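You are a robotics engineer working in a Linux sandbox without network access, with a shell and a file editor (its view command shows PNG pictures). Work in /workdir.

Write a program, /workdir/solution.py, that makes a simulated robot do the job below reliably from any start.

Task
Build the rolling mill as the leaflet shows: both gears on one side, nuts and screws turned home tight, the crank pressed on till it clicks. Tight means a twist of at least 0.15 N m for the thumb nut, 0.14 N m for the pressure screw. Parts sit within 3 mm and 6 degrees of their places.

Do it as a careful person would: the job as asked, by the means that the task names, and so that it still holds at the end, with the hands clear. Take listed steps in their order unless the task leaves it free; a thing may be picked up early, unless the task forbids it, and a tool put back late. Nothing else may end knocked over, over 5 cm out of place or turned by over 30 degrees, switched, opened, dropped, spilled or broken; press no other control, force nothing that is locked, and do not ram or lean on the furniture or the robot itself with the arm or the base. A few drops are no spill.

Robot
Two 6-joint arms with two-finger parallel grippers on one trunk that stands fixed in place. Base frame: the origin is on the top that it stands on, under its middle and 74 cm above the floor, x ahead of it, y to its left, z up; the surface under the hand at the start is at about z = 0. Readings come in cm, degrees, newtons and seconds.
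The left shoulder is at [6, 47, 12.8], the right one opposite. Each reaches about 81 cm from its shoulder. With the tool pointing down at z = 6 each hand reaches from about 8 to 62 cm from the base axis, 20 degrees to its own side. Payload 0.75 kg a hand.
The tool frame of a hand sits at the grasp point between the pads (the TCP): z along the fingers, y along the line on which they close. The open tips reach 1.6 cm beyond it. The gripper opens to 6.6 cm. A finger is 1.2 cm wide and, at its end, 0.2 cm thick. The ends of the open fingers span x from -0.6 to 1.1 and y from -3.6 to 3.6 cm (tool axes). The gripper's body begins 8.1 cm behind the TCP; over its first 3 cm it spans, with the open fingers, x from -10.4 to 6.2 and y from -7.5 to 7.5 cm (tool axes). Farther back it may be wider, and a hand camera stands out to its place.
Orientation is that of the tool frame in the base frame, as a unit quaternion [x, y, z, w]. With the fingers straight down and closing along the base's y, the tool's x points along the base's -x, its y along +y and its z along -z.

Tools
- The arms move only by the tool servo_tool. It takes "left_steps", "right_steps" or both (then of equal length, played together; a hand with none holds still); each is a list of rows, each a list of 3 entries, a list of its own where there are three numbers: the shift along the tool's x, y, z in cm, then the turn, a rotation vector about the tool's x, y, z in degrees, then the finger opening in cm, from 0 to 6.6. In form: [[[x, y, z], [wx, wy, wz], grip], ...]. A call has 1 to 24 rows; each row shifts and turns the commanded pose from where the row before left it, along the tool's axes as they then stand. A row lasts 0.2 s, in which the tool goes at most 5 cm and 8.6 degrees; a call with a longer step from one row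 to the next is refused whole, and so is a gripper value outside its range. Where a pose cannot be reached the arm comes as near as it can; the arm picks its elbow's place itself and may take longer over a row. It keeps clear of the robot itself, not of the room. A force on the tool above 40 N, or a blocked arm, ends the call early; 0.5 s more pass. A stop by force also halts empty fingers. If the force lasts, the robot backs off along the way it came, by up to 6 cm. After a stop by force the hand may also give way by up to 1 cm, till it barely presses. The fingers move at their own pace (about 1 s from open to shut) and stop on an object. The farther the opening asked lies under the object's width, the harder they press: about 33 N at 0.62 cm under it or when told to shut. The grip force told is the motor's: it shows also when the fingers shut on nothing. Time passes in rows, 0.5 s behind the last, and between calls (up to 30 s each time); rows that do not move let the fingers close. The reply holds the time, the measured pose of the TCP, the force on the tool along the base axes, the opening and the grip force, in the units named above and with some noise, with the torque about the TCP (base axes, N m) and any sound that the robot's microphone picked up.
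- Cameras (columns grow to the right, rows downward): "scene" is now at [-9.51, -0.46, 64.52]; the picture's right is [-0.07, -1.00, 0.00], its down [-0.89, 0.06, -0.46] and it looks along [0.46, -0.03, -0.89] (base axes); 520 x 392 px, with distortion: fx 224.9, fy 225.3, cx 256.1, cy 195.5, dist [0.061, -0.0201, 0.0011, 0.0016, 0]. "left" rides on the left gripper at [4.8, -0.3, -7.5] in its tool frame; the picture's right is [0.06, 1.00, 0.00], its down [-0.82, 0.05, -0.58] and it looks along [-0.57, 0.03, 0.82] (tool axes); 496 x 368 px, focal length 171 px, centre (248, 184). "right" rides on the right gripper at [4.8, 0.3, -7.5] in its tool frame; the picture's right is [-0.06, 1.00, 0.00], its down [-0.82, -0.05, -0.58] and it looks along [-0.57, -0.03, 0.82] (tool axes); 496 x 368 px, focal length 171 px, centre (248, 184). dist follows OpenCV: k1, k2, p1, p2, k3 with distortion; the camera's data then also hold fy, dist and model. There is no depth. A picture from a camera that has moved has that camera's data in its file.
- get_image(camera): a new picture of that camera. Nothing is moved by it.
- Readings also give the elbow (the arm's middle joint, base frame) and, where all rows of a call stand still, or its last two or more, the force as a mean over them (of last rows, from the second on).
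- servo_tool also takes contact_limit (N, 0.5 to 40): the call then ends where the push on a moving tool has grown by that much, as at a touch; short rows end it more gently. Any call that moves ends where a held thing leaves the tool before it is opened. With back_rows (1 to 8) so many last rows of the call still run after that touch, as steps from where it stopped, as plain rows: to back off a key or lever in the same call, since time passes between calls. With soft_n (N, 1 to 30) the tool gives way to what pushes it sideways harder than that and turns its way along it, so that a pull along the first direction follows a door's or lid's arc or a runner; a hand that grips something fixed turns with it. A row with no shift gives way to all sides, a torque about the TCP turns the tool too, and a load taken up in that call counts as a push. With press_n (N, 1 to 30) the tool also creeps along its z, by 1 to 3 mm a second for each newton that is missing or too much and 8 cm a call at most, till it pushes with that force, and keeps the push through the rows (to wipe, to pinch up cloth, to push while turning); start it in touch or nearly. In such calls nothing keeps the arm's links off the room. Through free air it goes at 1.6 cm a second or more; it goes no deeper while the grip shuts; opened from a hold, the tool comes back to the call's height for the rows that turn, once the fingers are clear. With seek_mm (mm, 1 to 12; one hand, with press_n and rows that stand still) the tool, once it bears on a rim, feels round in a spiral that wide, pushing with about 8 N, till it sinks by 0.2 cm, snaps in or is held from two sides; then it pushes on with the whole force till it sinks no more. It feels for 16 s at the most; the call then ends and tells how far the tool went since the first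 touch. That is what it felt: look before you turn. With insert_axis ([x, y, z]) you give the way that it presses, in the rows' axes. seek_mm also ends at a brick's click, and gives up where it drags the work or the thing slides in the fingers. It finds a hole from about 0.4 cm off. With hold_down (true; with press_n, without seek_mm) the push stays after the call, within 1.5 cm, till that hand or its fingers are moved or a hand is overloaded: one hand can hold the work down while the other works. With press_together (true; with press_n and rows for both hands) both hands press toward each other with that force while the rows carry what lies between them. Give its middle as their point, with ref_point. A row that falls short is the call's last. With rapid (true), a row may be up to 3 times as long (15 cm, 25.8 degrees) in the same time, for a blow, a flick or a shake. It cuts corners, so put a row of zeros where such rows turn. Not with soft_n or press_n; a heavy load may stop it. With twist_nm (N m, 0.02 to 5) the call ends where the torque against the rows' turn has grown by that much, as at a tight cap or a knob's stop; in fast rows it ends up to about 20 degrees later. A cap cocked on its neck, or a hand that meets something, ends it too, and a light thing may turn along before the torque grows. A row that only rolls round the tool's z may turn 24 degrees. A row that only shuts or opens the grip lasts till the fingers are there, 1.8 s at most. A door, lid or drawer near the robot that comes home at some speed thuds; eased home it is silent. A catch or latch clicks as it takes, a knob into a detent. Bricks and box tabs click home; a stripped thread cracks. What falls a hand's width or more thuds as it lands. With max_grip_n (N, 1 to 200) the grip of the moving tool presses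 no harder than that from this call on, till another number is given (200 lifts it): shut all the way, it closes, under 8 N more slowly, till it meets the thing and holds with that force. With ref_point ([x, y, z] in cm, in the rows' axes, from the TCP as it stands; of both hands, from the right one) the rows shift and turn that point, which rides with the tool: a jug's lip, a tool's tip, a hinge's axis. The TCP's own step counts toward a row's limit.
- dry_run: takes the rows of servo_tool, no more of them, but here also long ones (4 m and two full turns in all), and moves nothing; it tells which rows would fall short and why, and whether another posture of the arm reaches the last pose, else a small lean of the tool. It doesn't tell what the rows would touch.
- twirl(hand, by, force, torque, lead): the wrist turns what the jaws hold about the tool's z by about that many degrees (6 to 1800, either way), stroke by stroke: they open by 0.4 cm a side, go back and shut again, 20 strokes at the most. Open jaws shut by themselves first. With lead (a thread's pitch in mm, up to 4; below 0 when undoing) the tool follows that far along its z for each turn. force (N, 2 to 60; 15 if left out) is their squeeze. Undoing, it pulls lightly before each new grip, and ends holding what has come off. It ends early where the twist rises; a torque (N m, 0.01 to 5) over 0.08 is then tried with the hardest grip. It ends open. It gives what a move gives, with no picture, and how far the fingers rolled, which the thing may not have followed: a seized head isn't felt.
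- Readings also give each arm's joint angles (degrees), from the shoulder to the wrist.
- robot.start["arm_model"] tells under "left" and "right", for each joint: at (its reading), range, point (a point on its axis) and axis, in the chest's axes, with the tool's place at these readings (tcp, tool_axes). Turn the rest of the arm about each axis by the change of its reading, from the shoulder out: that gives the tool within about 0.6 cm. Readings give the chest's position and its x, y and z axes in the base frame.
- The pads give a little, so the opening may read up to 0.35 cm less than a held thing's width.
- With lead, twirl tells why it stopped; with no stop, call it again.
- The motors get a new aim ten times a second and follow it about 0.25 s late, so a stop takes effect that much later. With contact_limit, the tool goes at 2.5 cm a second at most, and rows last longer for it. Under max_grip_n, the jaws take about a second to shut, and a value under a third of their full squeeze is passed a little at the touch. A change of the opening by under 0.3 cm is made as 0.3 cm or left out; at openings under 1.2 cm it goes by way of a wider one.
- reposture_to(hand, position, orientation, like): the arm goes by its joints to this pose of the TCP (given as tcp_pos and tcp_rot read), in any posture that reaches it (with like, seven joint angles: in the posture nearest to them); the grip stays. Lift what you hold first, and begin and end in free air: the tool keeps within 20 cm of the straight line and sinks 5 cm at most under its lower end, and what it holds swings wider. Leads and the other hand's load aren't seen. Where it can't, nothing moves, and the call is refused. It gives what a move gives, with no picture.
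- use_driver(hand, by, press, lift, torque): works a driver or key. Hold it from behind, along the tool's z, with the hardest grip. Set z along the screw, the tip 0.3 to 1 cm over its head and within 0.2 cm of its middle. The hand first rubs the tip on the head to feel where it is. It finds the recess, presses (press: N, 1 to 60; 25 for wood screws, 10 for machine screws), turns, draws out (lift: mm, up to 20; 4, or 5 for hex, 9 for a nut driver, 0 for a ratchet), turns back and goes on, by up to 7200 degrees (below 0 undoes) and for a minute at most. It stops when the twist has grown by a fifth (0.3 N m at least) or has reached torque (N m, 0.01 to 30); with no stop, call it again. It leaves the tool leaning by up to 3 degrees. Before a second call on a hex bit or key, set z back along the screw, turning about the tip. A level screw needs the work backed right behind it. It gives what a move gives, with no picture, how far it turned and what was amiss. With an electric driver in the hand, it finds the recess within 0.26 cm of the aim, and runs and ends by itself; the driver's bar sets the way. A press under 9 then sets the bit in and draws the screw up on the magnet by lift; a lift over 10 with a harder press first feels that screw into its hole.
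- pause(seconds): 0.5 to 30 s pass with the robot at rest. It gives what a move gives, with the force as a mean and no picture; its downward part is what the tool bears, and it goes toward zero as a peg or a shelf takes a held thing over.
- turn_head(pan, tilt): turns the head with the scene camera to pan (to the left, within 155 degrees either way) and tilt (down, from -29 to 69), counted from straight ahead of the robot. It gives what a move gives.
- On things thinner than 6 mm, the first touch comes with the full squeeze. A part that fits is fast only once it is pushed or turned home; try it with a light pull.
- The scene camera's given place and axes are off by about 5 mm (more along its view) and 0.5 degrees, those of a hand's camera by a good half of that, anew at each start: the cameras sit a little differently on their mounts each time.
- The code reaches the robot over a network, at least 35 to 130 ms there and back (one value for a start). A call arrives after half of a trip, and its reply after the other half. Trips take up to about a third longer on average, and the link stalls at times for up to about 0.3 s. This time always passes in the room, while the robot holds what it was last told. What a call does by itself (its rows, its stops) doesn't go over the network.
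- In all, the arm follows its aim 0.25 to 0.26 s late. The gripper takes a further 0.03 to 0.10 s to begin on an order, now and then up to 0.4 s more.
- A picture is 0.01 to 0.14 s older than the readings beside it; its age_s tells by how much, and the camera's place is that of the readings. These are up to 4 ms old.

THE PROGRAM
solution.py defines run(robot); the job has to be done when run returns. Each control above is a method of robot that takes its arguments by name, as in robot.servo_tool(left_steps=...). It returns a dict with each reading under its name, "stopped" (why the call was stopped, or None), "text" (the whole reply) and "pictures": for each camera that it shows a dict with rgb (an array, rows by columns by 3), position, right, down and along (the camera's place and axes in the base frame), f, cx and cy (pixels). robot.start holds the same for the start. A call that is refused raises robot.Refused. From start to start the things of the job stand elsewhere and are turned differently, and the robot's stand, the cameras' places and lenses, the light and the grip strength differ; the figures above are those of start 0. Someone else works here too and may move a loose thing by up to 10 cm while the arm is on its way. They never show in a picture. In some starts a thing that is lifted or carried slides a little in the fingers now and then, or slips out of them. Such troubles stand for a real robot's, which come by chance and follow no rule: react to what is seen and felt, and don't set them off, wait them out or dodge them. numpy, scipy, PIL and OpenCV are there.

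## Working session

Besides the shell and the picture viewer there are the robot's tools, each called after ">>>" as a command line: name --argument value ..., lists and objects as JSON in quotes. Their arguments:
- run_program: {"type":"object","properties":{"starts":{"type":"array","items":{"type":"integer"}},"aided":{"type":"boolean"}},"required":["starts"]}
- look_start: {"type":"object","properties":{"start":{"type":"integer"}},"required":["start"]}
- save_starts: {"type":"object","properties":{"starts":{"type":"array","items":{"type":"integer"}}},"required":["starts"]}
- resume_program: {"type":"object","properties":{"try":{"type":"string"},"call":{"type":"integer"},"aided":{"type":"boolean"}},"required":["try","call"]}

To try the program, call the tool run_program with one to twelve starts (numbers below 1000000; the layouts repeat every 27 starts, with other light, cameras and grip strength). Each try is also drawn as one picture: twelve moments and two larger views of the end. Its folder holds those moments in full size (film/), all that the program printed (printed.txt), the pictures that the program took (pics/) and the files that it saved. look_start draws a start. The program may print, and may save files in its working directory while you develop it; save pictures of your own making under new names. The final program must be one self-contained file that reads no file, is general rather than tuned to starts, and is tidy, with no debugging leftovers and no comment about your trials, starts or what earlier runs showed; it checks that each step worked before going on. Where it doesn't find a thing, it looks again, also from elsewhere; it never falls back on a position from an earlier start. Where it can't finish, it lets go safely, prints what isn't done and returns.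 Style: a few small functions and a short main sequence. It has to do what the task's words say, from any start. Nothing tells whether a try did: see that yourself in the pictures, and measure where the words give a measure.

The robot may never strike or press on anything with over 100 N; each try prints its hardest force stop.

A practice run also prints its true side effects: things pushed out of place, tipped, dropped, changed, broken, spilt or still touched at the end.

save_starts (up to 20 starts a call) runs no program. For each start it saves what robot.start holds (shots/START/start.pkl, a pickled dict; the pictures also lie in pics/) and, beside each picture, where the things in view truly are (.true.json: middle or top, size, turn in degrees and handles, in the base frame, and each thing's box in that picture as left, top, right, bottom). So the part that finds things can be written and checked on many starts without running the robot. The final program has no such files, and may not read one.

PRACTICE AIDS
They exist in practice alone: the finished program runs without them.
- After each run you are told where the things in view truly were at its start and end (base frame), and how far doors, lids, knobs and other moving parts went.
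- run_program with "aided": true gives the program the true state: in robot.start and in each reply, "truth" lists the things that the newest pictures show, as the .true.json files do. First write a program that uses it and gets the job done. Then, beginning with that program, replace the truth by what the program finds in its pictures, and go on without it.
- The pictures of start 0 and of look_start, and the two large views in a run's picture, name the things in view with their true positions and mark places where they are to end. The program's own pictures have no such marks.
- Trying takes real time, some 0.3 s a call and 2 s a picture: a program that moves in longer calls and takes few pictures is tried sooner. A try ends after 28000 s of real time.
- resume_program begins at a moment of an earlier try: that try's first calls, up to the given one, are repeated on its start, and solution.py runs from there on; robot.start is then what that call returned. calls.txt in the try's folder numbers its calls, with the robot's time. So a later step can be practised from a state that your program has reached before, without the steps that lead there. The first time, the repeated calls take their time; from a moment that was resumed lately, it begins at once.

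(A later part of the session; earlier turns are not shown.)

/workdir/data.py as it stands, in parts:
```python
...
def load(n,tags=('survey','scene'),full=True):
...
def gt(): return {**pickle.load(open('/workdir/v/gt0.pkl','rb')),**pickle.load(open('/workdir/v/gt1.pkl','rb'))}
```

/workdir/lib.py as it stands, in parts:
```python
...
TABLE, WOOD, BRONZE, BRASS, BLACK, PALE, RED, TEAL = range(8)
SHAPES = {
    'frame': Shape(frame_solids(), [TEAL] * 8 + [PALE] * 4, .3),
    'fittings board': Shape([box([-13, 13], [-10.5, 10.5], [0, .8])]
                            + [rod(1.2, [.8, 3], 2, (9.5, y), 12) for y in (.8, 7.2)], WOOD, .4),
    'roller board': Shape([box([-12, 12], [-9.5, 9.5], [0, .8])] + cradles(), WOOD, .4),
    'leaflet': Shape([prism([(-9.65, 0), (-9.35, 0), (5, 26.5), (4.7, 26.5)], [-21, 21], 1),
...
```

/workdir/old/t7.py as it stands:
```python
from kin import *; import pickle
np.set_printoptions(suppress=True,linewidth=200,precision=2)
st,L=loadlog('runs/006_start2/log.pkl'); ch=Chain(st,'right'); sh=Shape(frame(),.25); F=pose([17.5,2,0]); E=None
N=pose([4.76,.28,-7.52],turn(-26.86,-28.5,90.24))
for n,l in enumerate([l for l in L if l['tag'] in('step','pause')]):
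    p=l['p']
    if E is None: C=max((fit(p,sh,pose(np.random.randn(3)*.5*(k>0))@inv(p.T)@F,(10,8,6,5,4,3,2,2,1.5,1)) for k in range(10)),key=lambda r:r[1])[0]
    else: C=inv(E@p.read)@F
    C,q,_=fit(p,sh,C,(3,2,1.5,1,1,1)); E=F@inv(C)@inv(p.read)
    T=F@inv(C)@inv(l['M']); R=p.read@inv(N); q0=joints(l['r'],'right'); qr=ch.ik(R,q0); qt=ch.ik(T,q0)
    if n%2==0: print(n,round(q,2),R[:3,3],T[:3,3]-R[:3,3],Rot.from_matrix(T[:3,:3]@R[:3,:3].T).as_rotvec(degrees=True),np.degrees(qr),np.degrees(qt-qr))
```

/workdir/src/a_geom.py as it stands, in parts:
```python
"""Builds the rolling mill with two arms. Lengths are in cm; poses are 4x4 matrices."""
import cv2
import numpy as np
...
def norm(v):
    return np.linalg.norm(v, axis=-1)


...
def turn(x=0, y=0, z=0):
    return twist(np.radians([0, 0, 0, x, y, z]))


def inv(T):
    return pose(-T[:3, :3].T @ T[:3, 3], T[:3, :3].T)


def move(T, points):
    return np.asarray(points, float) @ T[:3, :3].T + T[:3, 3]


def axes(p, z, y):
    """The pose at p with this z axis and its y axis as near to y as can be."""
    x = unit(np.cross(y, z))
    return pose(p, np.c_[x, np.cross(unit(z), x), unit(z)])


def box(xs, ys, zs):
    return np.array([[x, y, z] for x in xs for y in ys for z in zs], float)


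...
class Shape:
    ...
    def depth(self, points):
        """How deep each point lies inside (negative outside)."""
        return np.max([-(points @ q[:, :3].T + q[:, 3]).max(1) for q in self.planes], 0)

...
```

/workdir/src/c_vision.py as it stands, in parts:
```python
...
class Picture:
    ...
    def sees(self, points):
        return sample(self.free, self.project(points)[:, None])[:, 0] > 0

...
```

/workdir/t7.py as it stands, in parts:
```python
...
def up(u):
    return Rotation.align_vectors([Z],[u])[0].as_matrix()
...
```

```bash
cd /workdir && cat src/d_arm.py src/dev.py build.sh
```

```text
# ---------------------------------------------------------------- the arms

UPPER_ARM, FOREARM, HAND, ELBOW_OFFSET = 30.594, 30., 19.97, np.arctan(.2)
LOWEST, HIGHEST = np.radians([[-170, -100, 33, -170, -100, -170], [170, 66, 174, 170, 122, 170]])
DEAD_BAND = np.radians([.15, .62, .36, .15, .18, .2])
CALIBRATION_SPREAD = np.r_[np.radians([1.2, .5, .5, 3, 2, 2.5]), .8, .6, .1, np.radians([.2, .2]),
                           .04, .04, .04, np.radians([.15, .15, .15])]
OPEN = 6.6


def about(axis, radians):
    return cv2.Rodrigues(axis * radians)[0]


def down(x, y, z, heading=0, lean=0):
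    """A tool pose with the fingers down, leaning by `lean` toward `heading`, where its camera looks."""
    return shift(x, y, z) @ turn(z=heading) @ turn(y=180 - lean)


class Arm:
    """One arm. It learns where its tool truly is, and leads each joint through its friction."""

    def __init__(self, robot, side):
        self.robot, self.side, self.sign = robot, side, 1 if side == 'left' else -1
        self.shoulder = np.add(robot.start['chest position'], robot.start['arm_model'][side]['point'][1])
        self.errors, self.sightings = np.zeros(len(CALIBRATION_SPREAD)), []
        self.note(robot.start)
        self.aim, self.goal, self.droop, self.way = self.q, self.q, np.zeros(6), np.zeros(6)
        self.grip = OPEN
        self.told_mount = self.mount = inv(self.forward(self.q)) @ Picture(robot.start['pictures'][side]).T

    # Kinematics as read from the motors.

    def forward(self, q):
        waist, forearm = about(Z, q[0]), about(Y, q[1] + q[2])
        wrist = self.elbow(q) + waist @ forearm[:, 2] * FOREARM
        R = waist @ forearm @ about(Z, q[3]) @ about(Y, q[4]) @ about(Z, q[5])
        return pose(wrist + HAND * R[:, 2], R)

    def elbow(self, q):
        return self.shoulder + about(Z, q[0]) @ about(Y, q[1] + ELBOW_OFFSET)[:, 2] * UPPER_ARM

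    def backward(self, T, near):
        """The joint angles for a tool pose, with the wrist turned like `near`."""
        x, y, z = wrist = T[:3, 3] - HAND * T[:3, 2] - self.shoulder
        bend = np.arccos(np.clip((wrist @ wrist - UPPER_ARM ** 2 - FOREARM ** 2) / (2 * UPPER_ARM * FOREARM), -1, 1))
        lift = np.arctan2(np.hypot(x, y), z) - np.arctan2(FOREARM * np.sin(bend), UPPER_ARM + FOREARM * np.cos(bend))
        R = (about(Z, np.arctan2(y, x)) @ about(Y, lift + bend)).T @ T[:3, :3]
        sign = 1 if R[0, 2] * np.cos(near[3]) + R[1, 2] * np.sin(near[3]) >= 0 else -1
        roll, pitch = np.arctan2(sign * R[1, 2], sign * R[0, 2]), sign * np.arccos(np.clip(R[2, 2], -1, 1))
        rest = (about(Z, roll) @ about(Y, pitch)).T @ R
        return np.array([np.arctan2(y, x), lift - ELBOW_OFFSET, bend + ELBOW_OFFSET, roll, pitch,
                         np.arctan2(rest[1, 0], rest[0, 0])])

    # True kinematics: the joints' zero errors, their sag and a shift of the base are added.

    def joint_errors(self, q, errors):
        reach = np.sin(q[1] + q[2])
        return errors[:6] + np.r_[0, errors[9] * (reach + np.sin(q[1] + ELBOW_OFFSET) - 1.3), errors[10] * (reach - .8), 0, 0, 0]

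    def tool_at(self, q, errors):
        return pose(errors[6:9]) @ self.forward(q + self.joint_errors(q, errors))

    def camera_at(self, q, errors):
        return self.tool_at(q, errors) @ self.mount @ twist(errors[11:])

    def joints_for(self, T, near=np.zeros(6)):
        q = self.backward(pose(-self.errors[6:9]) @ T, near)
        return q - self.joint_errors(q - self.errors[:6], self.errors)

    def within_reach(self, q):
        """Inside the joints' ranges, with the left elbow kept in from the wall."""
        return np.all((LOWEST < q) & (q < HIGHEST)) and self.elbow(q)[1] < abs(self.shoulder[1]) + 8

    @property
    def tool(self):
        return self.tool_at(self.q, self.errors)

    def calibrate(self, q, camera, at):
        """Learns the errors from one more true camera pose, which was measured on a thing at `at`."""
        self.sightings.append((q, inv(camera) @ pose(at), pose(-np.array(at))))

        def misfit(errors):
            gaps = [untwist(A @ self.camera_at(joints, errors) @ B) for joints, B, A in self.sightings]
            return np.r_[np.ravel(gaps / np.repeat([.05, .004], 3)), errors / CALIBRATION_SPREAD]
        self.errors = least_squares(misfit, self.errors, x_scale=CALIBRATION_SPREAD, loss='soft_l1', f_scale=2,
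                                    max_nfev=6).x

    # Readings and pictures.

    def note(self, reply):
        self.reply, self.opening = reply, reply[self.side + '_opening']
        T = pose(reply[self.side + '_tcp_pos'], Rotation.from_quat(reply[self.side + '_tcp_rot']).as_matrix())
        self.q = self.backward(T, np.radians(reply[self.side + '_joint angles'][1:]) * -self.sign)
        return reply

    def look(self):
        picture = Picture(self.robot.get_image(camera=self.side)['pictures'][self.side])
        picture.q = self.backward(picture.T @ inv(self.told_mount), self.q)
        picture.T, picture.tool = self.camera_at(picture.q, self.errors), self.tool_at(picture.q, self.errors)
        covered = picture.silhouette(fingers(self.opening), picture.T @ inv(self.mount))
        covered[310:] = 1
        picture.free = cv2.erode(1 - covered, np.ones((5, 5), np.uint8), borderValue=0)
        return picture

    def find_mount(self):
        """Measures where the camera truly sits on the hand, from the open fingers' edges."""
        picture = self.look()
        picture.T, picture.free = self.mount, np.ones_like(picture.free)
        hand, match = fit([picture], fingertips(self.opening), pose(), (.3, .3, .3, .004, .004, .004),
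                          (10, 8, 8, 6, 6, 4, 3, 2, 1.5, 1, 1))
        self.mount = inv(hand) @ self.mount
        return match

    # Motion.

    def line(self, start, T, step):
        """Joint angles along the straight way from the joint angles `start` to the tool pose T."""
        end, begin = self.joints_for(T, start), self.tool_at(start, self.errors)[:3, 3]
        count = int(max(norm(T[:3, 3] - begin) / step, np.degrees(np.abs(end - start)).max() / min(6, 4 * step))) + 1
        path = []
        for t in np.arange(1, count + 1) / count:
            q = start + t * (end - start)
            path.append(self.joints_for(pose(begin + t * (T[:3, 3] - begin), self.tool_at(q, self.errors)[:3, :3]), q))
        return path

    def rows_to(self, aim):
        """The servo rows that take the commanded pose to these joint angles."""
        start, end = self.forward(self.aim), self.forward(aim)
        d = untwist(inv(start) @ end)
        count = int(max(norm(d[:3]) / 4.9, np.degrees(norm(d[3:])) / 8.5)) + 1
        self.aim = aim
        return [[(about(d[3:], -k / count) @ d[:3] / count).tolist(), np.degrees(d[3:] / count).tolist(), self.grip]
                for k in range(count)]

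    def follow(self, path, free=True, **options):
        """Moves through joint angles. After a move in free air it learns how far the arm droops."""
        rows = []
        for q in path:
            self.way = np.clip(self.way + np.degrees(q - self.goal) / .15, -1, 1)
            rows += self.rows_to(q - self.droop + DEAD_BAND * self.way)
            self.goal = q
        for k in range(0, len(rows), 24):
            if self.call('servo_tool', **{self.side + '_steps': rows[k:k + 24]}, **options)['stopped']:
                self.settle()
                return False
        if free:
            self.droop, self.goal = self.droop + np.clip(self.q - self.goal, -.03, .03), self.q
        return True

    def call(self, control, **options):
        return self.note(getattr(self.robot, control)(**options))

    def settle(self):
        """Takes up the commanded pose again after the robot has set it to where the arm stands."""
        self.aim, self.goal, self.way = self.q, self.q, np.zeros(6)

    def go(self, *poses, step=3., **options):
        path = [self.goal]
        for T in poses:
            path += self.line(path[-1], T, step)
        if not all(self.within_reach(q) for q in path[1:]):
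            raise Trouble(f'the {self.side} arm cannot reach there')
        return self.follow(path[1:], **options)

    def set_grip(self, opening, **options):
        self.grip = float(np.clip(opening, 0, OPEN))
        self.call('servo_tool', **{self.side + '_steps': [[[0, 0, 0], [0, 0, 0], self.grip]]}, **options)


# ================================================================ development helpers
import pickle, time, os
np.set_printoptions(suppress=True, linewidth=200, precision=2)
def show(T):
    d=untwist(T); return np.r_[d[:3],np.degrees(d[3:])].round(2)
def draw(pic,items=(),scale=3,crop=None,gamma=0.7,others=()):
    im=(255*(pic.rgb[:,:,::-1]/255.)**gamma).astype(np.uint8); im=cv2.resize(im,None,fx=scale,fy=scale,interpolation=cv2.INTER_CUBIC); U=[]
    for i,(shape,T) in enumerate(items):
        shape=SHAPES[shape] if isinstance(shape,str) else shape
        _,uv,n,rim=pic.outline(shape,T,others); U.append(uv)
        for u in uv: cv2.circle(im,tuple(np.round(((u+.5)*scale-.5)*16).astype(int)),10,[(0,0,255),(0,255,0),(255,0,255),(255,255,0)][i%4],-1,cv2.LINE_AA,4)
    if crop is True:
        U=U[0]; lo,hi=(U.min(0),U.max(0)) if len(U) else (np.zeros(2),np.ones(2)*50)
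        crop=np.r_[lo-20,hi+20].clip(0)
    if crop is not None:
        c=(np.array(crop)*scale).astype(int); im=im[c[1]:c[3],c[0]:c[2]]
    return cv2.rotate(im,cv2.ROTATE_180) if not pic.dist.any() else im
def tile(ims,out,cols=4,size=400,tall=None):
    R=[]; tall=tall or size
    for im in ims:
        s=min(size/im.shape[1],tall/im.shape[0]); x=cv2.resize(im,None,fx=s,fy=s,interpolation=cv2.INTER_AREA)[:tall,:size]; t=np.zeros((tall,size,3),np.uint8); t[:x.shape[0],:x.shape[1]]=x; R.append(t)
    while len(R)%cols: R.append(np.zeros((tall,size,3),np.uint8))
    cv2.imwrite(out,np.vstack([np.hstack(R[i:i+cols]) for i in range(0,len(R),cols)]))
def save_arms(name,*arms,**extra):
    pickle.dump(([{k:v for k,v in a.__dict__.items() if k not in('robot','reply')} for a in arms],extra),open(name,'wb'))
def load_arms(name,robot):
    states,extra=pickle.load(open(name,'rb')); arms=[]
    for s in states:
        a=Arm.__new__(Arm); a.__dict__.update(s); a.robot=robot; arms.append(a)
    return arms,extra
class Counter:
    def __init__(s,robot): s.r=robot; s.n=0; s.start=robot.start; s.Refused=robot.Refused; s.truth=robot.start.get('truth')
    def __getattr__(s,name):
        f=getattr(s.r,name)
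        def g(**k):
            s.n+=1; r=f(**k)
            if r.get('truth'): s.truth=r['truth']
            return r
        return g
def said(r):
    return ' | '.join(l for l in r['text'].split('\n') if not l.startswith(('left_','right_','chest','head pan','t:')) and 'joints allow' not in l)[:600]
F0=shift(17.5,2,0)
def calib(a,views):
    for T in views:
        a.go(T); p=a.look()
        F,m=search([p],SHAPES['frame'],F0,[.7,.7,.5,.02,.02,.03],40,.66,reaches=(8,6,5,4,3,2,2,1.5,1,1))
        if m>.55: a.calibrate(p.q,F0@inv(F)@p.T,[17.5,2,9])
        print(a.side,'cal',round(m,2),show(inv(F0)@F),'err',(a.tool-T)[:3,3])
def frame_views(s):
    return [down(22,2+s*22,17,-s*100,0),down(17,2+s*17,13,-s*90,10),down(17,2+s*14,22,-s*60,10),down(17.5,2+s*4.4,22,0,0),down(17.5,2+s*4.4,21,-s*90,0),down(17.5,2+s*4.4,21,-s*160,0),down(17.5,2+s*4.4,23,-s*30,0)]
#!/bin/bash
# build.sh exp.py : development build; without argument: the final program
cd /workdir
if [ -z "$1" ]; then cat src/[a-z]_*.py > solution.py; else cat src/[a-y]_*.py src/dev.py "$@" > solution.py; fi
cat src/[a-y]_*.py src/dev.py > lib.py
python3 -c "import ast;ast.parse(open('solution.py').read())"
```

```bash
cd /workdir && cat exp/common.py exp/e9.py data.py t16.py
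```

```text
def truth(robot,name,near=None):
    c=[t for t in robot.truth if name in t['name']]
    return min(c,key=lambda t:norm(np.array(t['centre'][:2])-near)) if near is not None else c[0]
IMS=[]
def snap(p,items,g=.7,crop=True,others=()): IMS.append(draw(p,items,4,crop,g,others))
def flush(n='dbg.png',cols=4):
    if IMS: tile(IMS[-12:],n,cols,450)
def err_at(a,T,pt):
    A=pose(move(T,pt)); return show(inv(A)@a.tool@inv(T)@A)
def approach(a,T,pt,way=-Z,tol=.04,tries=14):
    side=unit(np.cross(Z,T[:3,3]-a.shoulder))
    for k in range(tries):
        d0=a.droop
        a.go(pose(-1.6*way+.5*side)@T,pose(-.6*way)@T,T,step=.7)
        e=err_at(a,T,pt)
        if k: a.droop=d0+(a.droop-d0)*max(.35,1/(k+1))
        if norm(e[:3]-way*(e[:3]@way))<tol and abs(e[:3]@way)<.15: break
    print('  approach',k+1,e); return e
def pick(a,kind,T,G,width,wide=1.6,sd=(.5,.5,.3,.03,.03,.15),reaches=(8,6,4,3,2,1.5,1,1)):
    sh=SHAPES[kind]; P=T@G; hi=lambda T:shift(z=max(0,a.tool[2,3]-T[2,3]))@T
    a.set_grip(6.6); H=P@shift(z=-6); a.go(hi(H),H); p=a.look(); T,m=search([p],sh,T,np.array(sd)/3,20,.75,spread=sd,reaches=reaches); snap(p,[(kind,T)]); print('seen',kind,round(m,2),show(T))
    P=T@G; a.grip=min(6.6,width+wide); a.go(P@shift(z=-3),step=1.5); a.go(P@shift(z=-1),step=1); a.go(P,step=.7); print('  at grasp',err_at(a,P,[0,0,0]))
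    G=inv(a.tool)@T; a.set_grip(0); print('  opening',a.opening,a.reply[a.side+'_grip_force'],err_at(a,P,[0,0,0]))
    a.go(shift(z=1.5)@P,step=.7,free=False); a.go(shift(z=6)@P,step=1.5); return inhand(a,kind,G)
def inhand(a,kind,G,p=None,others=()):
    p=p or a.look(); T,m=search([p],SHAPES[kind],p.tool@G,[.1,.1,.1,.02,.02,.02],8,.75,spread=(.3,.3,.3,.06,.06,.06),others=others); G2=inv(p.tool)@T
    print('  inhand',round(m,2),'change',show(inv(G)@G2),'y',round(G2[1,3],2),a.opening); snap(p,[(kind,T)],others=others); return G2
def sight(a,kind,G,base,F=F0):
    p=a.look(); oth=[(SHAPES[kind],p.tool@G)]
    F,m=fit([p],base,F,reaches=(5,4,3,2,1.5,1,1),others=oth); G=inhand(a,kind,G,p); print('  frame',round(m,2),show(inv(F0)@F))
    IMS[-1]=draw(p,[(kind,p.tool@G),(base,F)],4,True); return F,G
def insert(a,kind,G,entry,depth,base,way=-Z,tries=4,gap=.25,push=.8,tol=.04):
    F=F0
    a.go(pose(-way*1.)@F@entry@inv(G),step=1.5)
    for k in range(tries):
        F,G=sight(a,kind,G,base,F); T=F@entry@inv(G); approach(a,pose(-gap*way)@T,G[:3,3],way,tol)
        for d in (.15,push):
            a.go(pose(d*way)@T,step=.4,free=False); e=err_at(a,T,G[:3,3]); print('  push',d,e,a.reply[a.side+'_force'],said(a.reply))
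        if e[:3]@way>min(.35,depth*.6): break
        a.go(pose(-way*.8)@T,step=1,free=False)
    else: return False,F,G
    for d in np.arange(depth,push,-2)[::-1]:
        a.go(pose(d*way)@T,step=.7,free=False); e=err_at(a,T,G[:3,3]); print('  deep',round(d,2),e,a.reply[a.side+'_force'],said(a.reply))
    return True,F,G
def release(a,width,up=10):
    T=a.tool; a.set_grip(width+1.); print('  released',said(a.reply)); a.go(T@shift(z=-2),step=.7,free=False); a.go(shift(z=up)@T@shift(z=-2),step=1.5)
def grip(p,z,y,back=1.0,x=.37):
    "tool pose whose pad point (back cm behind the tip) lies at p"
    return axes(p,z,y)@shift(-x,0,back-1.63)
def setup(robot):
    L,R=Arm(robot,'left'),Arm(robot,'right')
    for a in (L,R):
        a.go(down(30,a.sign*32,26,-a.sign*50)); a.find_mount()
    for a in (R,L):
        calib(a,frame_views(a.sign)[:5]); a.go(down(24,a.sign*22,26,-a.sign*30))
    return L,R
def stack(*items): return Shape(frame_solids()+[move(T,s) for k,T in items for s in SHAPES[k].solids],.3)
def resume(robot,f):
    (L,R),x=load_arms('/workdir/runs/'+f,robot); L.note(robot.start); R.note(robot.start); return L,R,x
def facing(T,G,heading):
    "of the two half-turns of a grip, the one whose camera looks nearest to heading"
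    return max((G,turn(z=180)@G),key=lambda g:-(T@g)[:3,0]@turn(z=heading)[:3,0])
def roll(a,deg,rate=24,tail=(),head=(),**o):
    n=int(np.ceil(abs(deg)/rate)); rows=[[[0,0,0],[0,0,0],g] for g in head]+[[[0,0,0],[0,0,deg/n],a.grip]]*n+[[[0,0,0],[0,0,0],g] for g in tail]
    if tail: a.grip=tail[-1]
    r=a.call('servo_tool',**{a.side+'_steps':rows},**o); d=np.r_[0,0,0,0,0,np.radians(deg)]
    if r['stopped']: a.settle()
    else: a.aim=a.aim+d; a.goal=a.goal+d
    return r
def tq(a): return round(float(np.array(a.reply[a.side+'_moment'])@a.forward(a.q)[:3,2]),3)
def zfit(a,kind,T,base,F):
    p=a.look(); F,m0=fit([p],base,F,others=[(SHAPES[kind],T)]); T2,m=fit([p],SHAPES[kind],T,(.3,.3,.5,.05,.05,.001),(6,4,3,2,1.5,1,1)); snap(p,[(kind,T2)]); print('   sees',kind,round(m,2),show(inv(F)@T2)[:5]); return T2
def run(robot):
    robot=Counter(robot); L,R=Arm(robot,'left'),Arm(robot,'right'); log=[]; t0=time.time()
    def keep(a,p,tag):
        log.append(dict(side=a.side,tag=tag,q=p.q,rgb=p.rgb,f=p.f,c=p.c,opening=a.opening,truth=robot.truth))
    for a in (L,R):
        a.go(down(30,a.sign*32,26,-a.sign*50)); keep(a,a.look(),'mount'); print('mount',round(a.find_mount(),2),end=' ')
    for a in (R,L):
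        ms=[]
        for T in frame_views(a.sign)[:6]:
            a.go(T); p=a.look(); keep(a,p,'frame')
            F,m=search([p],SHAPES['frame'],F0,[.7,.7,.5,.02,.02,.03],40,.66,reaches=(8,6,5,4,3,2,2,1.5,1,1)); ms.append(round(float(m),2))
            if m>.55: a.calibrate(p.q,F0@inv(F)@p.T,[17.5,2,9])
        print(a.side,min(ms),end=' ')
        a.go(down(20,a.sign*18,24,-a.sign*60))
        V=[(24,-17,12,0),(24,-29,12,0),(14,-29,12,0),(14,-17,12,0),(5,-21,12,0),(4,-29,12,0),(7,-29,12,90),(9,-19,12,70),(20,-18,12,-90),(20,-29,12,-90),(15,-23,12,-170)] if a is R else [(22,22,12,0),(22,30,12,0),(12,23,11,0),(5,22,9,0),(10,25,11,-90),(21,26,12,90)]
        for v in V:
            try:
                ok=a.go(down(*v))
                if not ok: print('stopped',v,said(a.reply))
                keep(a,a.look(),'survey')
            except Trouble as e: print(v,e)
        a.go(down(24,a.sign*28,26,-a.sign*30))
    save_arms('survey.pkl',L,R,log=log,start=robot.start); print('real',round(time.time()-t0),'sim',a.reply['t'])
from lib import *
import glob
CAL={**pickle.load(open('/workdir/v/cal0.pkl','rb')),**pickle.load(open('/workdir/v/cal1.pkl','rb'))}; ERR=pickle.load(open('/workdir/v/err.pkl','rb'))
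def load(n,tags=('survey','scene'),full=True):
    f=glob.glob(f'/workdir/runs/01[345]_start{n}/survey.pkl')[0]
    (L,R),x=load_arms(f,None); A={'left':L,'right':R}; P=[]
    for k,a in A.items(): a.errors=ERR[n,k] if full else CAL[n,k]['errors']
    for e in x['log']:
        a=A[e['side']]
        p=Picture(dict(right=X,down=Y,along=Z,position=[0,0,0],rgb=e['rgb'],f=e['f'][0],cx=e['c'][0]+.5,cy=e['c'][1]+.5))
        p.q=e['q']; p.side=e['side']; p.tag=e['tag']; p.T=a.camera_at(p.q,a.errors); p.tool=a.tool_at(p.q,a.errors)
        cov=p.silhouette(fingers(e['opening']),p.T@inv(a.mount)); cov[310:]=1
        p.free=cv2.erode(1-cov,np.ones((5,5),np.uint8),borderValue=0); P.append(p)
    S=Picture(x['start']['pictures']['scene']); S.wood=S.wood_tone(); S.side=S.tag='scene'
    W={k:np.median([p.wood_tone() for p in P if p.side==k and p.tag=='mount'],0) for k in A}
    for p in P: p.wood=W[p.side]
    for p in P+[S]:
        if p.tag in tags: p.shares=colour_shares(p.smooth,p.wood)
    truth={}
    for tl in [x['start']['truth']]+[e['truth'] for e in x['log']]:
        for t in tl: truth.setdefault((t['name'],tuple(np.round(np.array(t['centre'])/1.5))),t)
    T=[]
    for t in truth.values():
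        if not any(u['name']==t['name'] and norm(np.subtract(u['centre'],t['centre']))<1 for u in T): T.append(t)
    return dict(S=S,L=L,R=R,P=P,truth=T,start=x['start'],right=[p for p in P if p.side=='right' and p.tag=='survey'],left=[p for p in P if p.side=='left' and p.tag=='survey'])
KIND={'bronze bearing':'bearing','pressure block':'block','drive roller':'drive roller','top roller':'top roller','mill bridge':'bridge','thumb nut':'nut','pressure screw':'screw','mill crank':'crank','mill frame':'frame'}

def views(P,c,k=5):
    P=[p for p in P if p.sees(c+box(*[[-1.3,1.3]]*3)).all()]
    return sorted(P,key=lambda p:norm(p.T[:3,3]-c))[:k]

def gt(): return {**pickle.load(open('/workdir/v/gt0.pkl','rb')),**pickle.load(open('/workdir/v/gt1.pkl','rb'))}
from data import *
import sys
GT=gt()
K={'crank':([RED],.9,(6,0,4.6)),'bridge':([TEAL,BRASS],2,(0,0,.7)),'drive roller':([PALE],1.2,(0,0,0)),'bearing':([BRONZE],1,(0,0,1.7)),'nut':([BRASS],.6,(0,0,.8)),'block':([BLACK],.9,(0,0,1.4)),'screw':([PALE,RED],.7,(0,0,5.3))}
for n in range(0,27,3):
    d=load(n,full=False); t0=time.time(); o=[]
    for k,(cols,size,anchor) in K.items():
        side='left' if k in('bridge','drive roller') else 'right'; s=1 if side=='left' else -1
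        grid=np.mgrid[-6:48:.5,min(0,42*s):max(0,42*s):.5,.5:7.1:.5].transpose(1,2,3,0)
        skip=[(SHAPES['frame'],F0),(SHAPES['robot'],pose())]+[(SHAPES[kk],T) for kk,T,m,t in GT[n] if kk in list(K)[:list(K).index(k)]]
        sp,v=colour_spots(d[side],cols,size,grid,skip)
        r=[]
        for kk,T,m,t in GT[n]:
            if kk==k or (k=='drive roller' and kk=='top roller'):
                e=norm(sp-move(T,anchor)); i=e.argmin(); r.append(f'{i}:{e[i]:.1f}/{v[i]:.2f}')
        o.append(k[:3]+' '+' '.join(r)+f' ({len(sp)})')
    print(n,' | '.join(o),round(time.time()-t0))
```

View /workdir/start0/pics/000_scene.png

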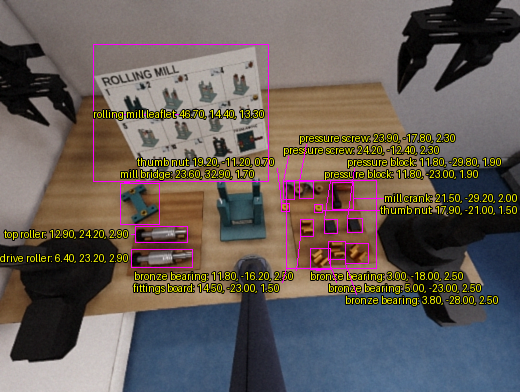

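```bash
cd /workdir && cat exp/e4.py exp/e6.py exp/e7.py exp/e8.py | cut -c1-260; python3 - <<'E'
from data import *
GT=gt()
for n in (0,9,14):
    for k,T,m,t in GT[n]: print(n,k,round(m,2),T[:3,3],'up',T[2,:3],t['centre'])
d=load(0); 
for t in d['truth']: print(t)
E
```

```text
def run(robot):
    robot=Counter(robot); L,R=Arm(robot,'left'),Arm(robot,'right'); t=time.time()
    for a in (L,R):
        a.go(down(30,a.sign*32,26,-a.sign*50)); print('mount',a.find_mount(),show(a.mount))
    for a in (R,L):
        calib(a,frame_views(a.sign)); a.go(down(28,a.sign*26,26,-a.sign*50)); print(np.degrees(a.errors[:6]),a.errors[6:9],np.degrees(a.droop))
    print('calls',robot.n,time.time()-t); save_arms('state.pkl',L,R)
    # look at the left gripper with the right camera
    P=[]; R.go(down(24,-14,25,90,60))
    for h,g in ((0,6.6),(0,3),(-90,3),(-180,3)):
        L.go(down(24,4,27,h)); L.set_grip(g); p=R.look(); P.append((p,L.tool,L.opening))
    L.set_grip(6.6); L.go(down(28,26,26,-50))
    pickle.dump([(p.__dict__,T,o) for p,T,o in P],open('grip.pkl','wb'))
    tile([draw(p,[(Shape(fingers(o)),T)],2) for p,T,o in P],'grip.png',2,900,670)
    # precision of repeated approaches
    for tgt in (down(17.5,-2.4,21,0),down(17.5,-2.4,21,180),down(12,-25,9,30)):
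        R.go(down(20,-14,26,90 if tgt[0,0]>0 else 30),shift(z=26-tgt[2,3])@tgt)
        for k in range(6):
            R.go(shift(.6,0,2.5)@tgt,shift(z=1)@tgt,tgt,step=.7); print(k,show(inv(pose(tgt[:3,3]))@R.tool@inv(tgt)@pose(tgt[:3,3])),np.degrees(R.droop))
        for k in range(1,5):
            t2=shift(z=-.3*k)@tgt; R.go(t2,step=.7,free=False); print('  down',show(inv(pose(t2[:3,3]))@R.tool@inv(t2)@pose(t2[:3,3])))
        R.go(shift(z=26-tgt[2,3])@tgt)
    for pan,tilt in ((-100,50),(100,50)):
        robot.turn_head(pan=pan,tilt=tilt); robot.get_image(camera='scene')
    print('calls',robot.n,time.time()-t)
def run(robot):
    robot=Counter(robot); L,R,_=resume(robot,'009_start0/s1.pkl'); FR=SHAPES['frame']
    try:
        T=shift(23.6,32.9,.8)@turn(z=-58); G=grip([0,0,1.4],-Z,X,1.0)
        if (T@G)[0,0]>0: T=T@turn(z=180)
        G=pick(L,'bridge',T,G,2.72); print(show(G))
        E=shift(0,0,17.8); E=max((E,E@turn(z=180)),key=lambda E:(E@inv(G))[1,0])
        H=shift(z=3)@F0@E@inv(G); L.go(shift(3,-5,8)@L.tool,shift(3,14,0)@H,H,step=2.5)
        ok,F,G=insert(L,'bridge',G,E,2.3,FR)
        if ok: release(L,2.72,3)
        L.go(down(24,22,26,-30)); print('calls',robot.n); save_arms('s2.pkl',L,R)
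        B=stack(('bridge',shift(z=15.6)))
        G=pick(R,'nut',shift(17.9,-21,.8),grip([0,0,1.4],-Z,Y,1.1,0),2.2,sd=(.5,.5,.2,.02,.02,.001)); print(show(G))
        E=shift(2.6,-4.4,17.8); R.go(shift(z=15)@R.tool,shift(z=3)@F0@E@inv(G),step=2.5)
        ok,F,G=insert(R,'nut',G,E,.5,B,tries=1,push=.6); print('calls',robot.n); save_arms('s3.pkl',L,R,F=F,G=G)
        p=R.look(); snap(p,[('nut',p.tool@G),(B,F)])
        for k in range(2):
            r=R.call('twirl',hand='right',by=720,lead=1.0,torque=.2); print(said(r),R.tool[:3,3],R.opening); p=R.look(); snap(p,[('nut',F@E),(B,F)])
    finally: flush()
def run(robot):
    robot=Counter(robot); L,R,x=resume(robot,'010_start0/s3.pkl'); F,G=x['F'],x['G']; B=stack(('bridge',shift(z=15.6))); a=R
    try:
        N=F@shift(2.6,-4.4,17.5); print(said(a.reply)); a.set_grip(4); robot.pause(seconds=2); N=zfit(a,'nut',N,B,F); t=time.time()
        for k in range(9):
            roll(a,-165-np.degrees(a.goal[5]))
            P=axes(np.r_[move(F,[2.6,-4.4,0])[:2],N[2,3]+1.9],-Z,a.tool[:3,1]); a.go(P,step=.3)
            a.set_grip(0,max_grip_n=10); q0=a.q[5]; t0=tq(a); r=roll(a,330,twist_nm=.15)
            print(k,'t',r['t'],'turned',np.degrees(a.q[5]-q0).round(1),'tq',t0,tq(a),'pos',(a.tool-P)[:3,3],a.opening,r['right_grip_force'],r['stopped'],said(r))
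            a.set_grip(4); N=zfit(a,'nut',N,B,F)
            if r['stopped']: break
        print('calls',robot.n+138,time.time()-t); save_arms('s4.pkl',L,R,F=F)
        roll(a,-100-np.degrees(a.goal[5])); a.set_grip(0,max_grip_n=200)
        for k in range(24):
            q0=a.q[5]; r=roll(a,1.5 if k<14 else 5); print('  ',np.degrees(a.q[5]-q0).round(1),'lag',np.degrees(a.aim-a.q)[5].round(2),tq(a),said(r))
    finally: flush()
def run(robot):
    robot=Counter(robot); L,R,x=resume(robot,'010_start0/s2.pkl'); B=stack(('bridge',shift(z=15.6))); a=R
    try:
        a.go(down(24,-14,10,0)); p=a.look()
        T,m=max((fit([p],SHAPES['screw'],shift(24.1,-12.6,2.3)@turn(z=y)@turn(y=90)@shift(z=-3),(.5,.5,.5,.1,.03,.001),(6,4,3,2,1.5,1,1)) for y in range(-40,20,5)),key=lambda r:r[1]); snap(p,[('screw',T)]); print(m,show(T))
        T=axes(T[:3,3],T[:3,2],np.cross(T[:3,2],X if False else -Z)); print(T)
        G=grip([0,0,5.42],turn(y=20)[:3,0],Y,.7); print(show(T@G))
        G=pick(a,'screw',T,G,2.96,sd=(.3,.3,.3,.03,.03,.001),reaches=(4,3,2,1.5,1,1)); print(show(G))
        E=max((shift(0,-4.4,17.4)@turn(z=y) for y in range(0,360,10)),key=lambda E:(E@inv(G))[:3,2]@[.25,1,0])
        H=shift(z=3)@F0@E@inv(G); print(show(H),np.degrees(a.joints_for(H))); a.go(down(24,-16,24,70,20),shift(z=2)@H,H,step=2.5); print(np.degrees(a.q),err_at(a,H,[0,0,0]))
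        ok,F,G=insert(a,'screw',G,E,1.2,B,tries=3,push=.8); print('calls',robot.n+109); save_arms('s3.pkl',L,R,F=F,G=G)
        S=a.tool@G; release(a,2.96,4); S=zfit(a,'screw',S,B,F)
        a.go(down(17.5,-6,30,80),down(17.5,-2.4,27,80)); S=zfit(a,'screw',S,B,F); print('calls',robot.n+109); save_arms('s4.pkl',L,R,F=F)
        for k in range(5):
            roll(a,-165-np.degrees(a.goal[5]))
            P=axes(np.r_[move(F,[0,-4.4,0])[:2],S[2,3]+6.4],-Z,a.tool[:3,1]); a.go(P,step=.5)
            a.set_grip(0,max_grip_n=10); q0=a.q[5]; t0=tq(a); r=roll(a,330,twist_nm=.15)
            print(k,'t',r['t'],'turned',np.degrees(a.q[5]-q0).round(1),'tq',t0,tq(a),'pos',(a.tool-P)[:3,3],a.opening,r['right_grip_force'],r['stopped'],said(r))
            a.set_grip(5); S=zfit(a,'screw',axes(S[:3,3],Z,Y),B,F)
    finally: flush()
0 bearing 0.61 [  3.09 -17.94   0.94] up [-0.01 -0.01  1.  ] [3.0, -18.0, 2.5]
0 bearing 0.59 [  4.96 -22.97   0.82] up [-0.02  0.01  1.  ] [5.0, -23.0, 2.5]
0 bearing 0.53 [  3.81 -28.03   0.85] up [ 0.01 -0.01  1.  ] [3.8, -28.0, 2.5]
0 bearing 0.58 [ 11.81 -16.2    0.89] up [-0.   -0.01  1.  ] [11.8, -16.2, 2.5]
0 block 0.66 [ 11.83 -23.02   0.77] up [ 0.01 -0.01  1.  ] [11.8, -23.0, 1.9]
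0 block 0.63 [ 11.81 -29.8    0.89] up [-0. -0.  1.] [11.8, -29.8, 1.9]
0 drive roller 0.54 [ 6.39 23.45  2.92] up [0.14 0.   0.99] [6.4, 23.2, 2.9]
0 top roller 0.51 [12.88 23.46  2.93] up [ 0.06 -0.01  1.  ] [12.9, 24.2, 2.9]
0 bridge 0.72 [23.62 32.97  0.71] up [-0.  0.  1.] [23.6, 32.9, 1.7]
0 nut 0.8 [ 19.21 -11.2    0.06] up [-0.01 -0.    1.  ] [19.2, -11.2, 0.7]
0 screw 0.5 [ 21.35 -11.28   2.41] up [-0.99  0.13  0.  ] [24.2, -12.4, 2.3]
0 nut 0.87 [ 17.9  -20.97   0.9 ] up [0.   0.02 1.  ] [17.9, -21.0, 1.5]
0 screw 0.43 [ 21.62 -15.87   2.37] up [-1.   -0.02  0.01] [23.9, -17.8, 2.3]
0 crank 0.66 [ 18.49 -25.64   1.98] up [ 0.    1.   -0.01] [21.5, -29.2, 2.0]
0 fittings board 0.59 [ 14.5  -22.96  -0.01] up [-0.  0.  1.] [14.5, -23.0, 1.5]
0 roller board 0.49 [14.91 23.51 -0.03] up [-0.  0.  1.] [14.9, 23.5, 1.6]
9 bearing 0.5 [  1.85 -15.45   0.8 ] up [-0.03 -0.    1.  ] [1.8, -15.4, 2.5]
9 bearing 0.5 [  4.65 -24.62   0.82] up [-0.01 -0.    1.  ] [4.7, -24.6, 2.5]
9 bearing 0.56 [  6.12 -33.16   0.87] up [-0.02  0.    1.  ] [6.1, -33.2, 2.5]
9 bearing 0.48 [  9.67 -11.18   0.03] up [-0.02 -0.01  1.  ] [9.6, -11.2, 1.7]
9 block 0.64 [ 11.47 -24.47   0.79] up [-0. -0.  1.] [11.5, -24.4, 1.9]
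9 block 0.62 [ 11.6  -31.26   0.81] up [-0.01  0.02  1.  ] [11.7, -31.2, 1.9]
9 drive roller 0.55 [ 1.53 25.68  2.96] up [-0.1   0.01  0.99] [1.6, 25.5, 2.9]
9 top roller 0.56 [ 7.99 26.02  2.93] up [0. 0. 1.] [8.0, 26.8, 2.9]
9 bridge 0.78 [16.6  20.73  0.81] up [-0. -0.  1.] [16.6, 20.7, 1.7]
9 nut 0.81 [ 17.49 -15.21   0.78] up [-0.01 -0.01  1.  ] [17.5, -15.2, 1.5]
9 screw 0.66 [ 34.94 -31.31   1.54] up [-1.   -0.01  0.01] [32.7, -29.2, 1.5]
9 nut 0.83 [ 17.56 -22.34   0.87] up [0.   0.02 1.  ] [17.5, -22.3, 1.5]
9 screw 0.71 [ 30.45 -16.13   6.08] up [-0. -0. -1.] [30.5, -16.1, 3.0]
9 crank 0.65 [ 18.25 -26.95   2.04] up [ 0.    1.   -0.01] [21.3, -30.5, 2.0]
9 fittings board 0.62 [ 14.2  -24.41  -0.  ] up [ 0. -0.  1.] [14.2, -24.4, 1.5]
9 roller board 0.59 [10.01 26.2  -0.01] up [0. 0. 1.] [10.0, 26.2, 1.6]
14 bearing 0.59 [  5.92 -14.13   0.8 ] up [-0.01 -0.    1.  ] [5.9, -14.1, 2.5]
14 bearing 0.51 [  3.89 -22.33   0.78] up [ 0.01 -0.01  1.  ] [3.9, -22.3, 2.5]
14 bearing 0.52 [  5.09 -30.72   0.82] up [0. 0. 1.] [5.1, -30.7, 2.5]
14 bearing 0.54 [ 11.79 -16.22   0.87] up [-0.  0.  1.] [11.8, -16.2, 2.5]
14 block 0.7 [ 13.17 -22.26   0.83] up [ 0.   -0.03  1.  ] [13.2, -22.3, 1.9]
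14 block 0.41 [ 11.6  -34.81   0.67] up [ 0.59 -0.09  0.8 ] [12.5, -35.0, 1.3]
14 drive roller 0.63 [ 5.11 20.84  2.93] up [-0.05  0.01  1.  ] [5.2, 20.7, 2.9]
14 top roller 0.63 [11.52 22.1   2.96] up [-0.12 -0.    0.99] [11.4, 22.8, 2.9]
14 bridge 0.86 [19.32 33.49  0.76] up [0.12 0.05 0.99] [19.3, 33.6, 1.7]
14 nut 0.77 [ 21.72 -12.23   0.67] up [-0.67 -0.1   0.74] [21.7, -11.7, 1.1]
14 screw 0.71 [ 37.68 -27.4    1.73] up [-1.    0.09 -0.02] [34.7, -27.5, 1.5]
14 nut 0.83 [ 17.91 -21.01   0.87] up [-0.01  0.01  1.  ] [17.9, -21.0, 1.5]
14 screw 0.42 [ 22.38 -18.78   0.97] up [-0.95  0.15  0.29] [24.8, -20.0, 1.9]
14 crank 0.69 [ 18.48 -25.63   2.1 ] up [ 0.01  1.   -0.03] [21.5, -29.2, 2.0]
14 fittings board 0.75 [ 14.51 -23.    -0.01] up [0. 0. 1.] [14.5, -23.0, 1.5]
14 roller board 0.55 [13.46 22.51  0.02] up [ 0. -0.  1.] [13.5, 22.5, 1.6]
{'name': 'bronze bearing', 'centre': [3.0, -18.0, 2.5], 'size': [2.7, 3.8, 3.4], 'yaw': 123.0, 'tilt': 0, 'foot_top_z': [0.8, 4.2]}
{'name': 'bronze bearing', 'centre': [5.0, -23.0, 2.5], 'size': [2.7, 3.8, 3.4], 'yaw': -90.0, 'tilt': 0, 'foot_top_z': [0.8, 4.2]}
{'name': 'bronze bearing', 'centre': [3.8, -28.0, 2.5], 'size': [2.7, 3.8, 3.4], 'yaw': 127.0, 'tilt': 0, 'foot_top_z': [0.8, 4.2]}
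{'name': 'bronze bearing', 'centre': [11.8, -16.2, 2.5], 'size': [2.7, 3.8, 3.4], 'yaw': -90.0, 'tilt': 0, 'foot_top_z': [0.8, 4.2]}
{'name': 'pressure block', 'centre': [11.8, -23.0, 1.9], 'size': [2.7, 3.8, 2.2], 'yaw': -90.0, 'tilt': 0, 'foot_top_z': [0.8, 3.0]}
{'name': 'pressure block', 'centre': [11.8, -29.8, 1.9], 'size': [2.7, 3.8, 2.2], 'yaw': -90.0, 'tilt': 0, 'foot_top_z': [0.8, 3.0]}
{'name': 'drive roller', 'centre': [6.4, 23.2, 2.9], 'size': [3.4, 3.4, 14.9], 'yaw': -76.0, 'tilt': 90, 'foot_top_z': [1.2, 4.6]}
{'name': 'top roller', 'centre': [12.9, 24.2, 2.9], 'size': [3.4, 3.4, 13.0], 'yaw': -77.0, 'tilt': 90, 'foot_top_z': [1.2, 4.6]}
{'name': 'mill bridge', 'centre': [23.6, 32.9, 1.7], 'size': [11.0, 7.2, 1.8], 'yaw': -148.0, 'tilt': 0, 'foot_top_z': [0.8, 2.6]}
{'name': 'thumb nut', 'centre': [19.2, -11.2, 0.7], 'size': [2.2, 2.2, 1.4], 'yaw': 139.0, 'tilt': 0, 'foot_top_z': [0.0, 1.4]}
{'name': 'pressure screw', 'centre': [24.2, -12.4, 2.3], 'size': [3.0, 3.0, 6.0], 'yaw': 168.0, 'tilt': 90, 'foot_top_z': [0.8, 3.8]}
{'name': 'thumb nut', 'centre': [17.9, -21.0, 1.5], 'size': [2.2, 2.2, 1.4], 'yaw': 90.0, 'tilt': 0, 'foot_top_z': [0.8, 2.2]}
{'name': 'pressure screw', 'centre': [23.9, -17.8, 2.3], 'size': [3.0, 3.0, 6.0], 'yaw': 145.0, 'tilt': 90, 'foot_top_z': [0.8, 3.8]}
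{'name': 'mill crank', 'centre': [21.5, -29.2, 2.0], 'size': [8.4, 2.4, 7.3], 'yaw': 0.0, 'tilt': 90, 'foot_top_z': [0.8, 3.2]}
{'name': 'rolling mill leaflet', 'centre': [46.7, 14.4, 13.3], 'size': [42.0, 19.3, 26.5], 'yaw': -76.0, 'tilt': 0, 'foot_top_z': [0.0, 26.5]}
{'name': 'fittings board', 'centre': [14.5, -23.0, 1.5], 'size': [21.0, 26.0, 3.0], 'yaw': -90.0, 'tilt': 0, 'foot_top_z': [0.0, 3.0]}
{'name': 'roller board', 'centre': [14.9, 23.5, 1.6], 'size': [19.0, 24.0, 3.2], 'yaw': -90.0, 'tilt': 0, 'foot_top_z': [0.0, 3.2]}
{'name': 'mill frame', 'centre': [17.5, 2.0, 8.9], 'size': [13.2, 15.0, 17.8], 'yaw': -90.0, 'tilt': 0, 'foot_top_z': [0.0, 17.8]}
```

```bash
cd /workdir && cat > src/e_find.py <<'E'


# ---------------------------------------------------------------- finding things

class Thing:
    def __init__(self, kind, T):
        self.kind, self.shape, self.T = kind, SHAPES[kind], T

    @property
    def centre(self):
        return move(self.T, self.shape.centre)

    def holds(self, points, margin=0):
        return self.shape.depth(move(inv(self.T), points)) > -margin


def upright(ups, step=15):
    """The turns in which one of these directions of a shape points up."""
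    tips = [axes((0, 0, 0), up, Y if up[1] == 0 else Z)[:3, :3].T for up in ups]
    return [turn(z=yaw)[:3, :3] @ R for R in tips for yaw in range(0, 360, step)]


Look = namedtuple('Look', 'colours size mark ups symmetry')
LOOKS = {  # the colours, size and place of a patch that marks a part; what points up when it rests; its symmetry
    'crank': Look([RED], .9, (6, 0, 4.6), [Y, -Y], 360),
    'bridge': Look([TEAL, BRASS], 2, (0, 0, .7), [Z, -Z], 180),
    'drive roller': Look([PALE], 1.2, (0, 0, 0), [Z], Y),
    'top roller': Look([PALE], 1.2, (0, 0, 0), [Z], Y),
    'bearing': Look([BRONZE], 1, (0, 0, 1.7), [Z, -Z, X, Y], 180),
    'nut': Look([BRASS], .6, (0, 0, .8), [Z, -Z, X], Z),
    'block': Look([BLACK], .9, (0, 0, 1.4), [Z, -Z, X, Y], 180),
    'screw': Look([PALE, RED], .7, (0, 0, 5.3), [Z, -Z, X], Z),
}


def nearest_views(pictures, point, count=5):
    seeing = [p for p in pictures if p.sees(point + box(*[[-1.3, 1.3]] * 3)).all()]
    return sorted(seeing, key=lambda p: norm(p.T[:3, 3] - point))[:count]
E
sed -i 's/^import cv2/from collections import namedtuple\n\nimport cv2/' src/a_geom.py; ./build.sh exp/e9.py; cat t7.py | head -60
```

```text
from data import *
import sys
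OUT={}
def up(u):
    return Rotation.align_vectors([Z],[u])[0].as_matrix()
for n in range(int(sys.argv[1]),27,2):
    d=load(n); OUT[n]=[]
    for t in d['truth']:
        k=KIND.get(t['name'],t['name']); c=np.array(t['centre'])
        if k not in SHAPES: continue
        sh=SHAPES[k]; side='left' if c[1]>0 else 'right'
        if k=='frame': continue
        if 'board' in k:
            T,m=fit(d[side],sh,pose([*c[:2],0])@turn(z=t['yaw']+90),(.5,.5,.3,.01,.01,.02),(5,4,3,2,1.5,1)); OUT[n].append((k,T,m,t)); continue
        P=views(d[side],c)
        if not P: print(n,k,'unseen',c); continue
        if 'roller' in k: turns=[turn(z=y)[:3,:3] for y in range(-30,40,5)]
        elif k=='crank': turns=[(turn(z=t['yaw'])@turn(x=90))[:3,:3]]
        elif t['tilt']==0: turns=[turn(z=t['yaw']+90)[:3,:3]]
        elif k in('nut','screw'): turns=[(turn(z=y)@turn(y=t['tilt']))[:3,:3] for y in range(0,360,12)]
        else: turns=[(turn(z=y)@turn(y=t['tilt'])@turn(z=t['yaw']+90-y+e))[:3,:3] for y in range(0,360,30) for e in (range(-90,90,15) if t['tilt']>30 else (0,))]
        T,m=best_pose(P,sh,c,turns,lattice((.31,.31,.31),.1),3,reaches=(3,2,1.5,1,1))
        OUT[n].append((k,T,m,t))
    print(n,' '.join(f'{k[:2]}{m:.2f}' for k,T,m,t in OUT[n]),flush=True)
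pickle.dump(OUT,open(f'v/gt{sys.argv[1]}.pkl','wb'))
```

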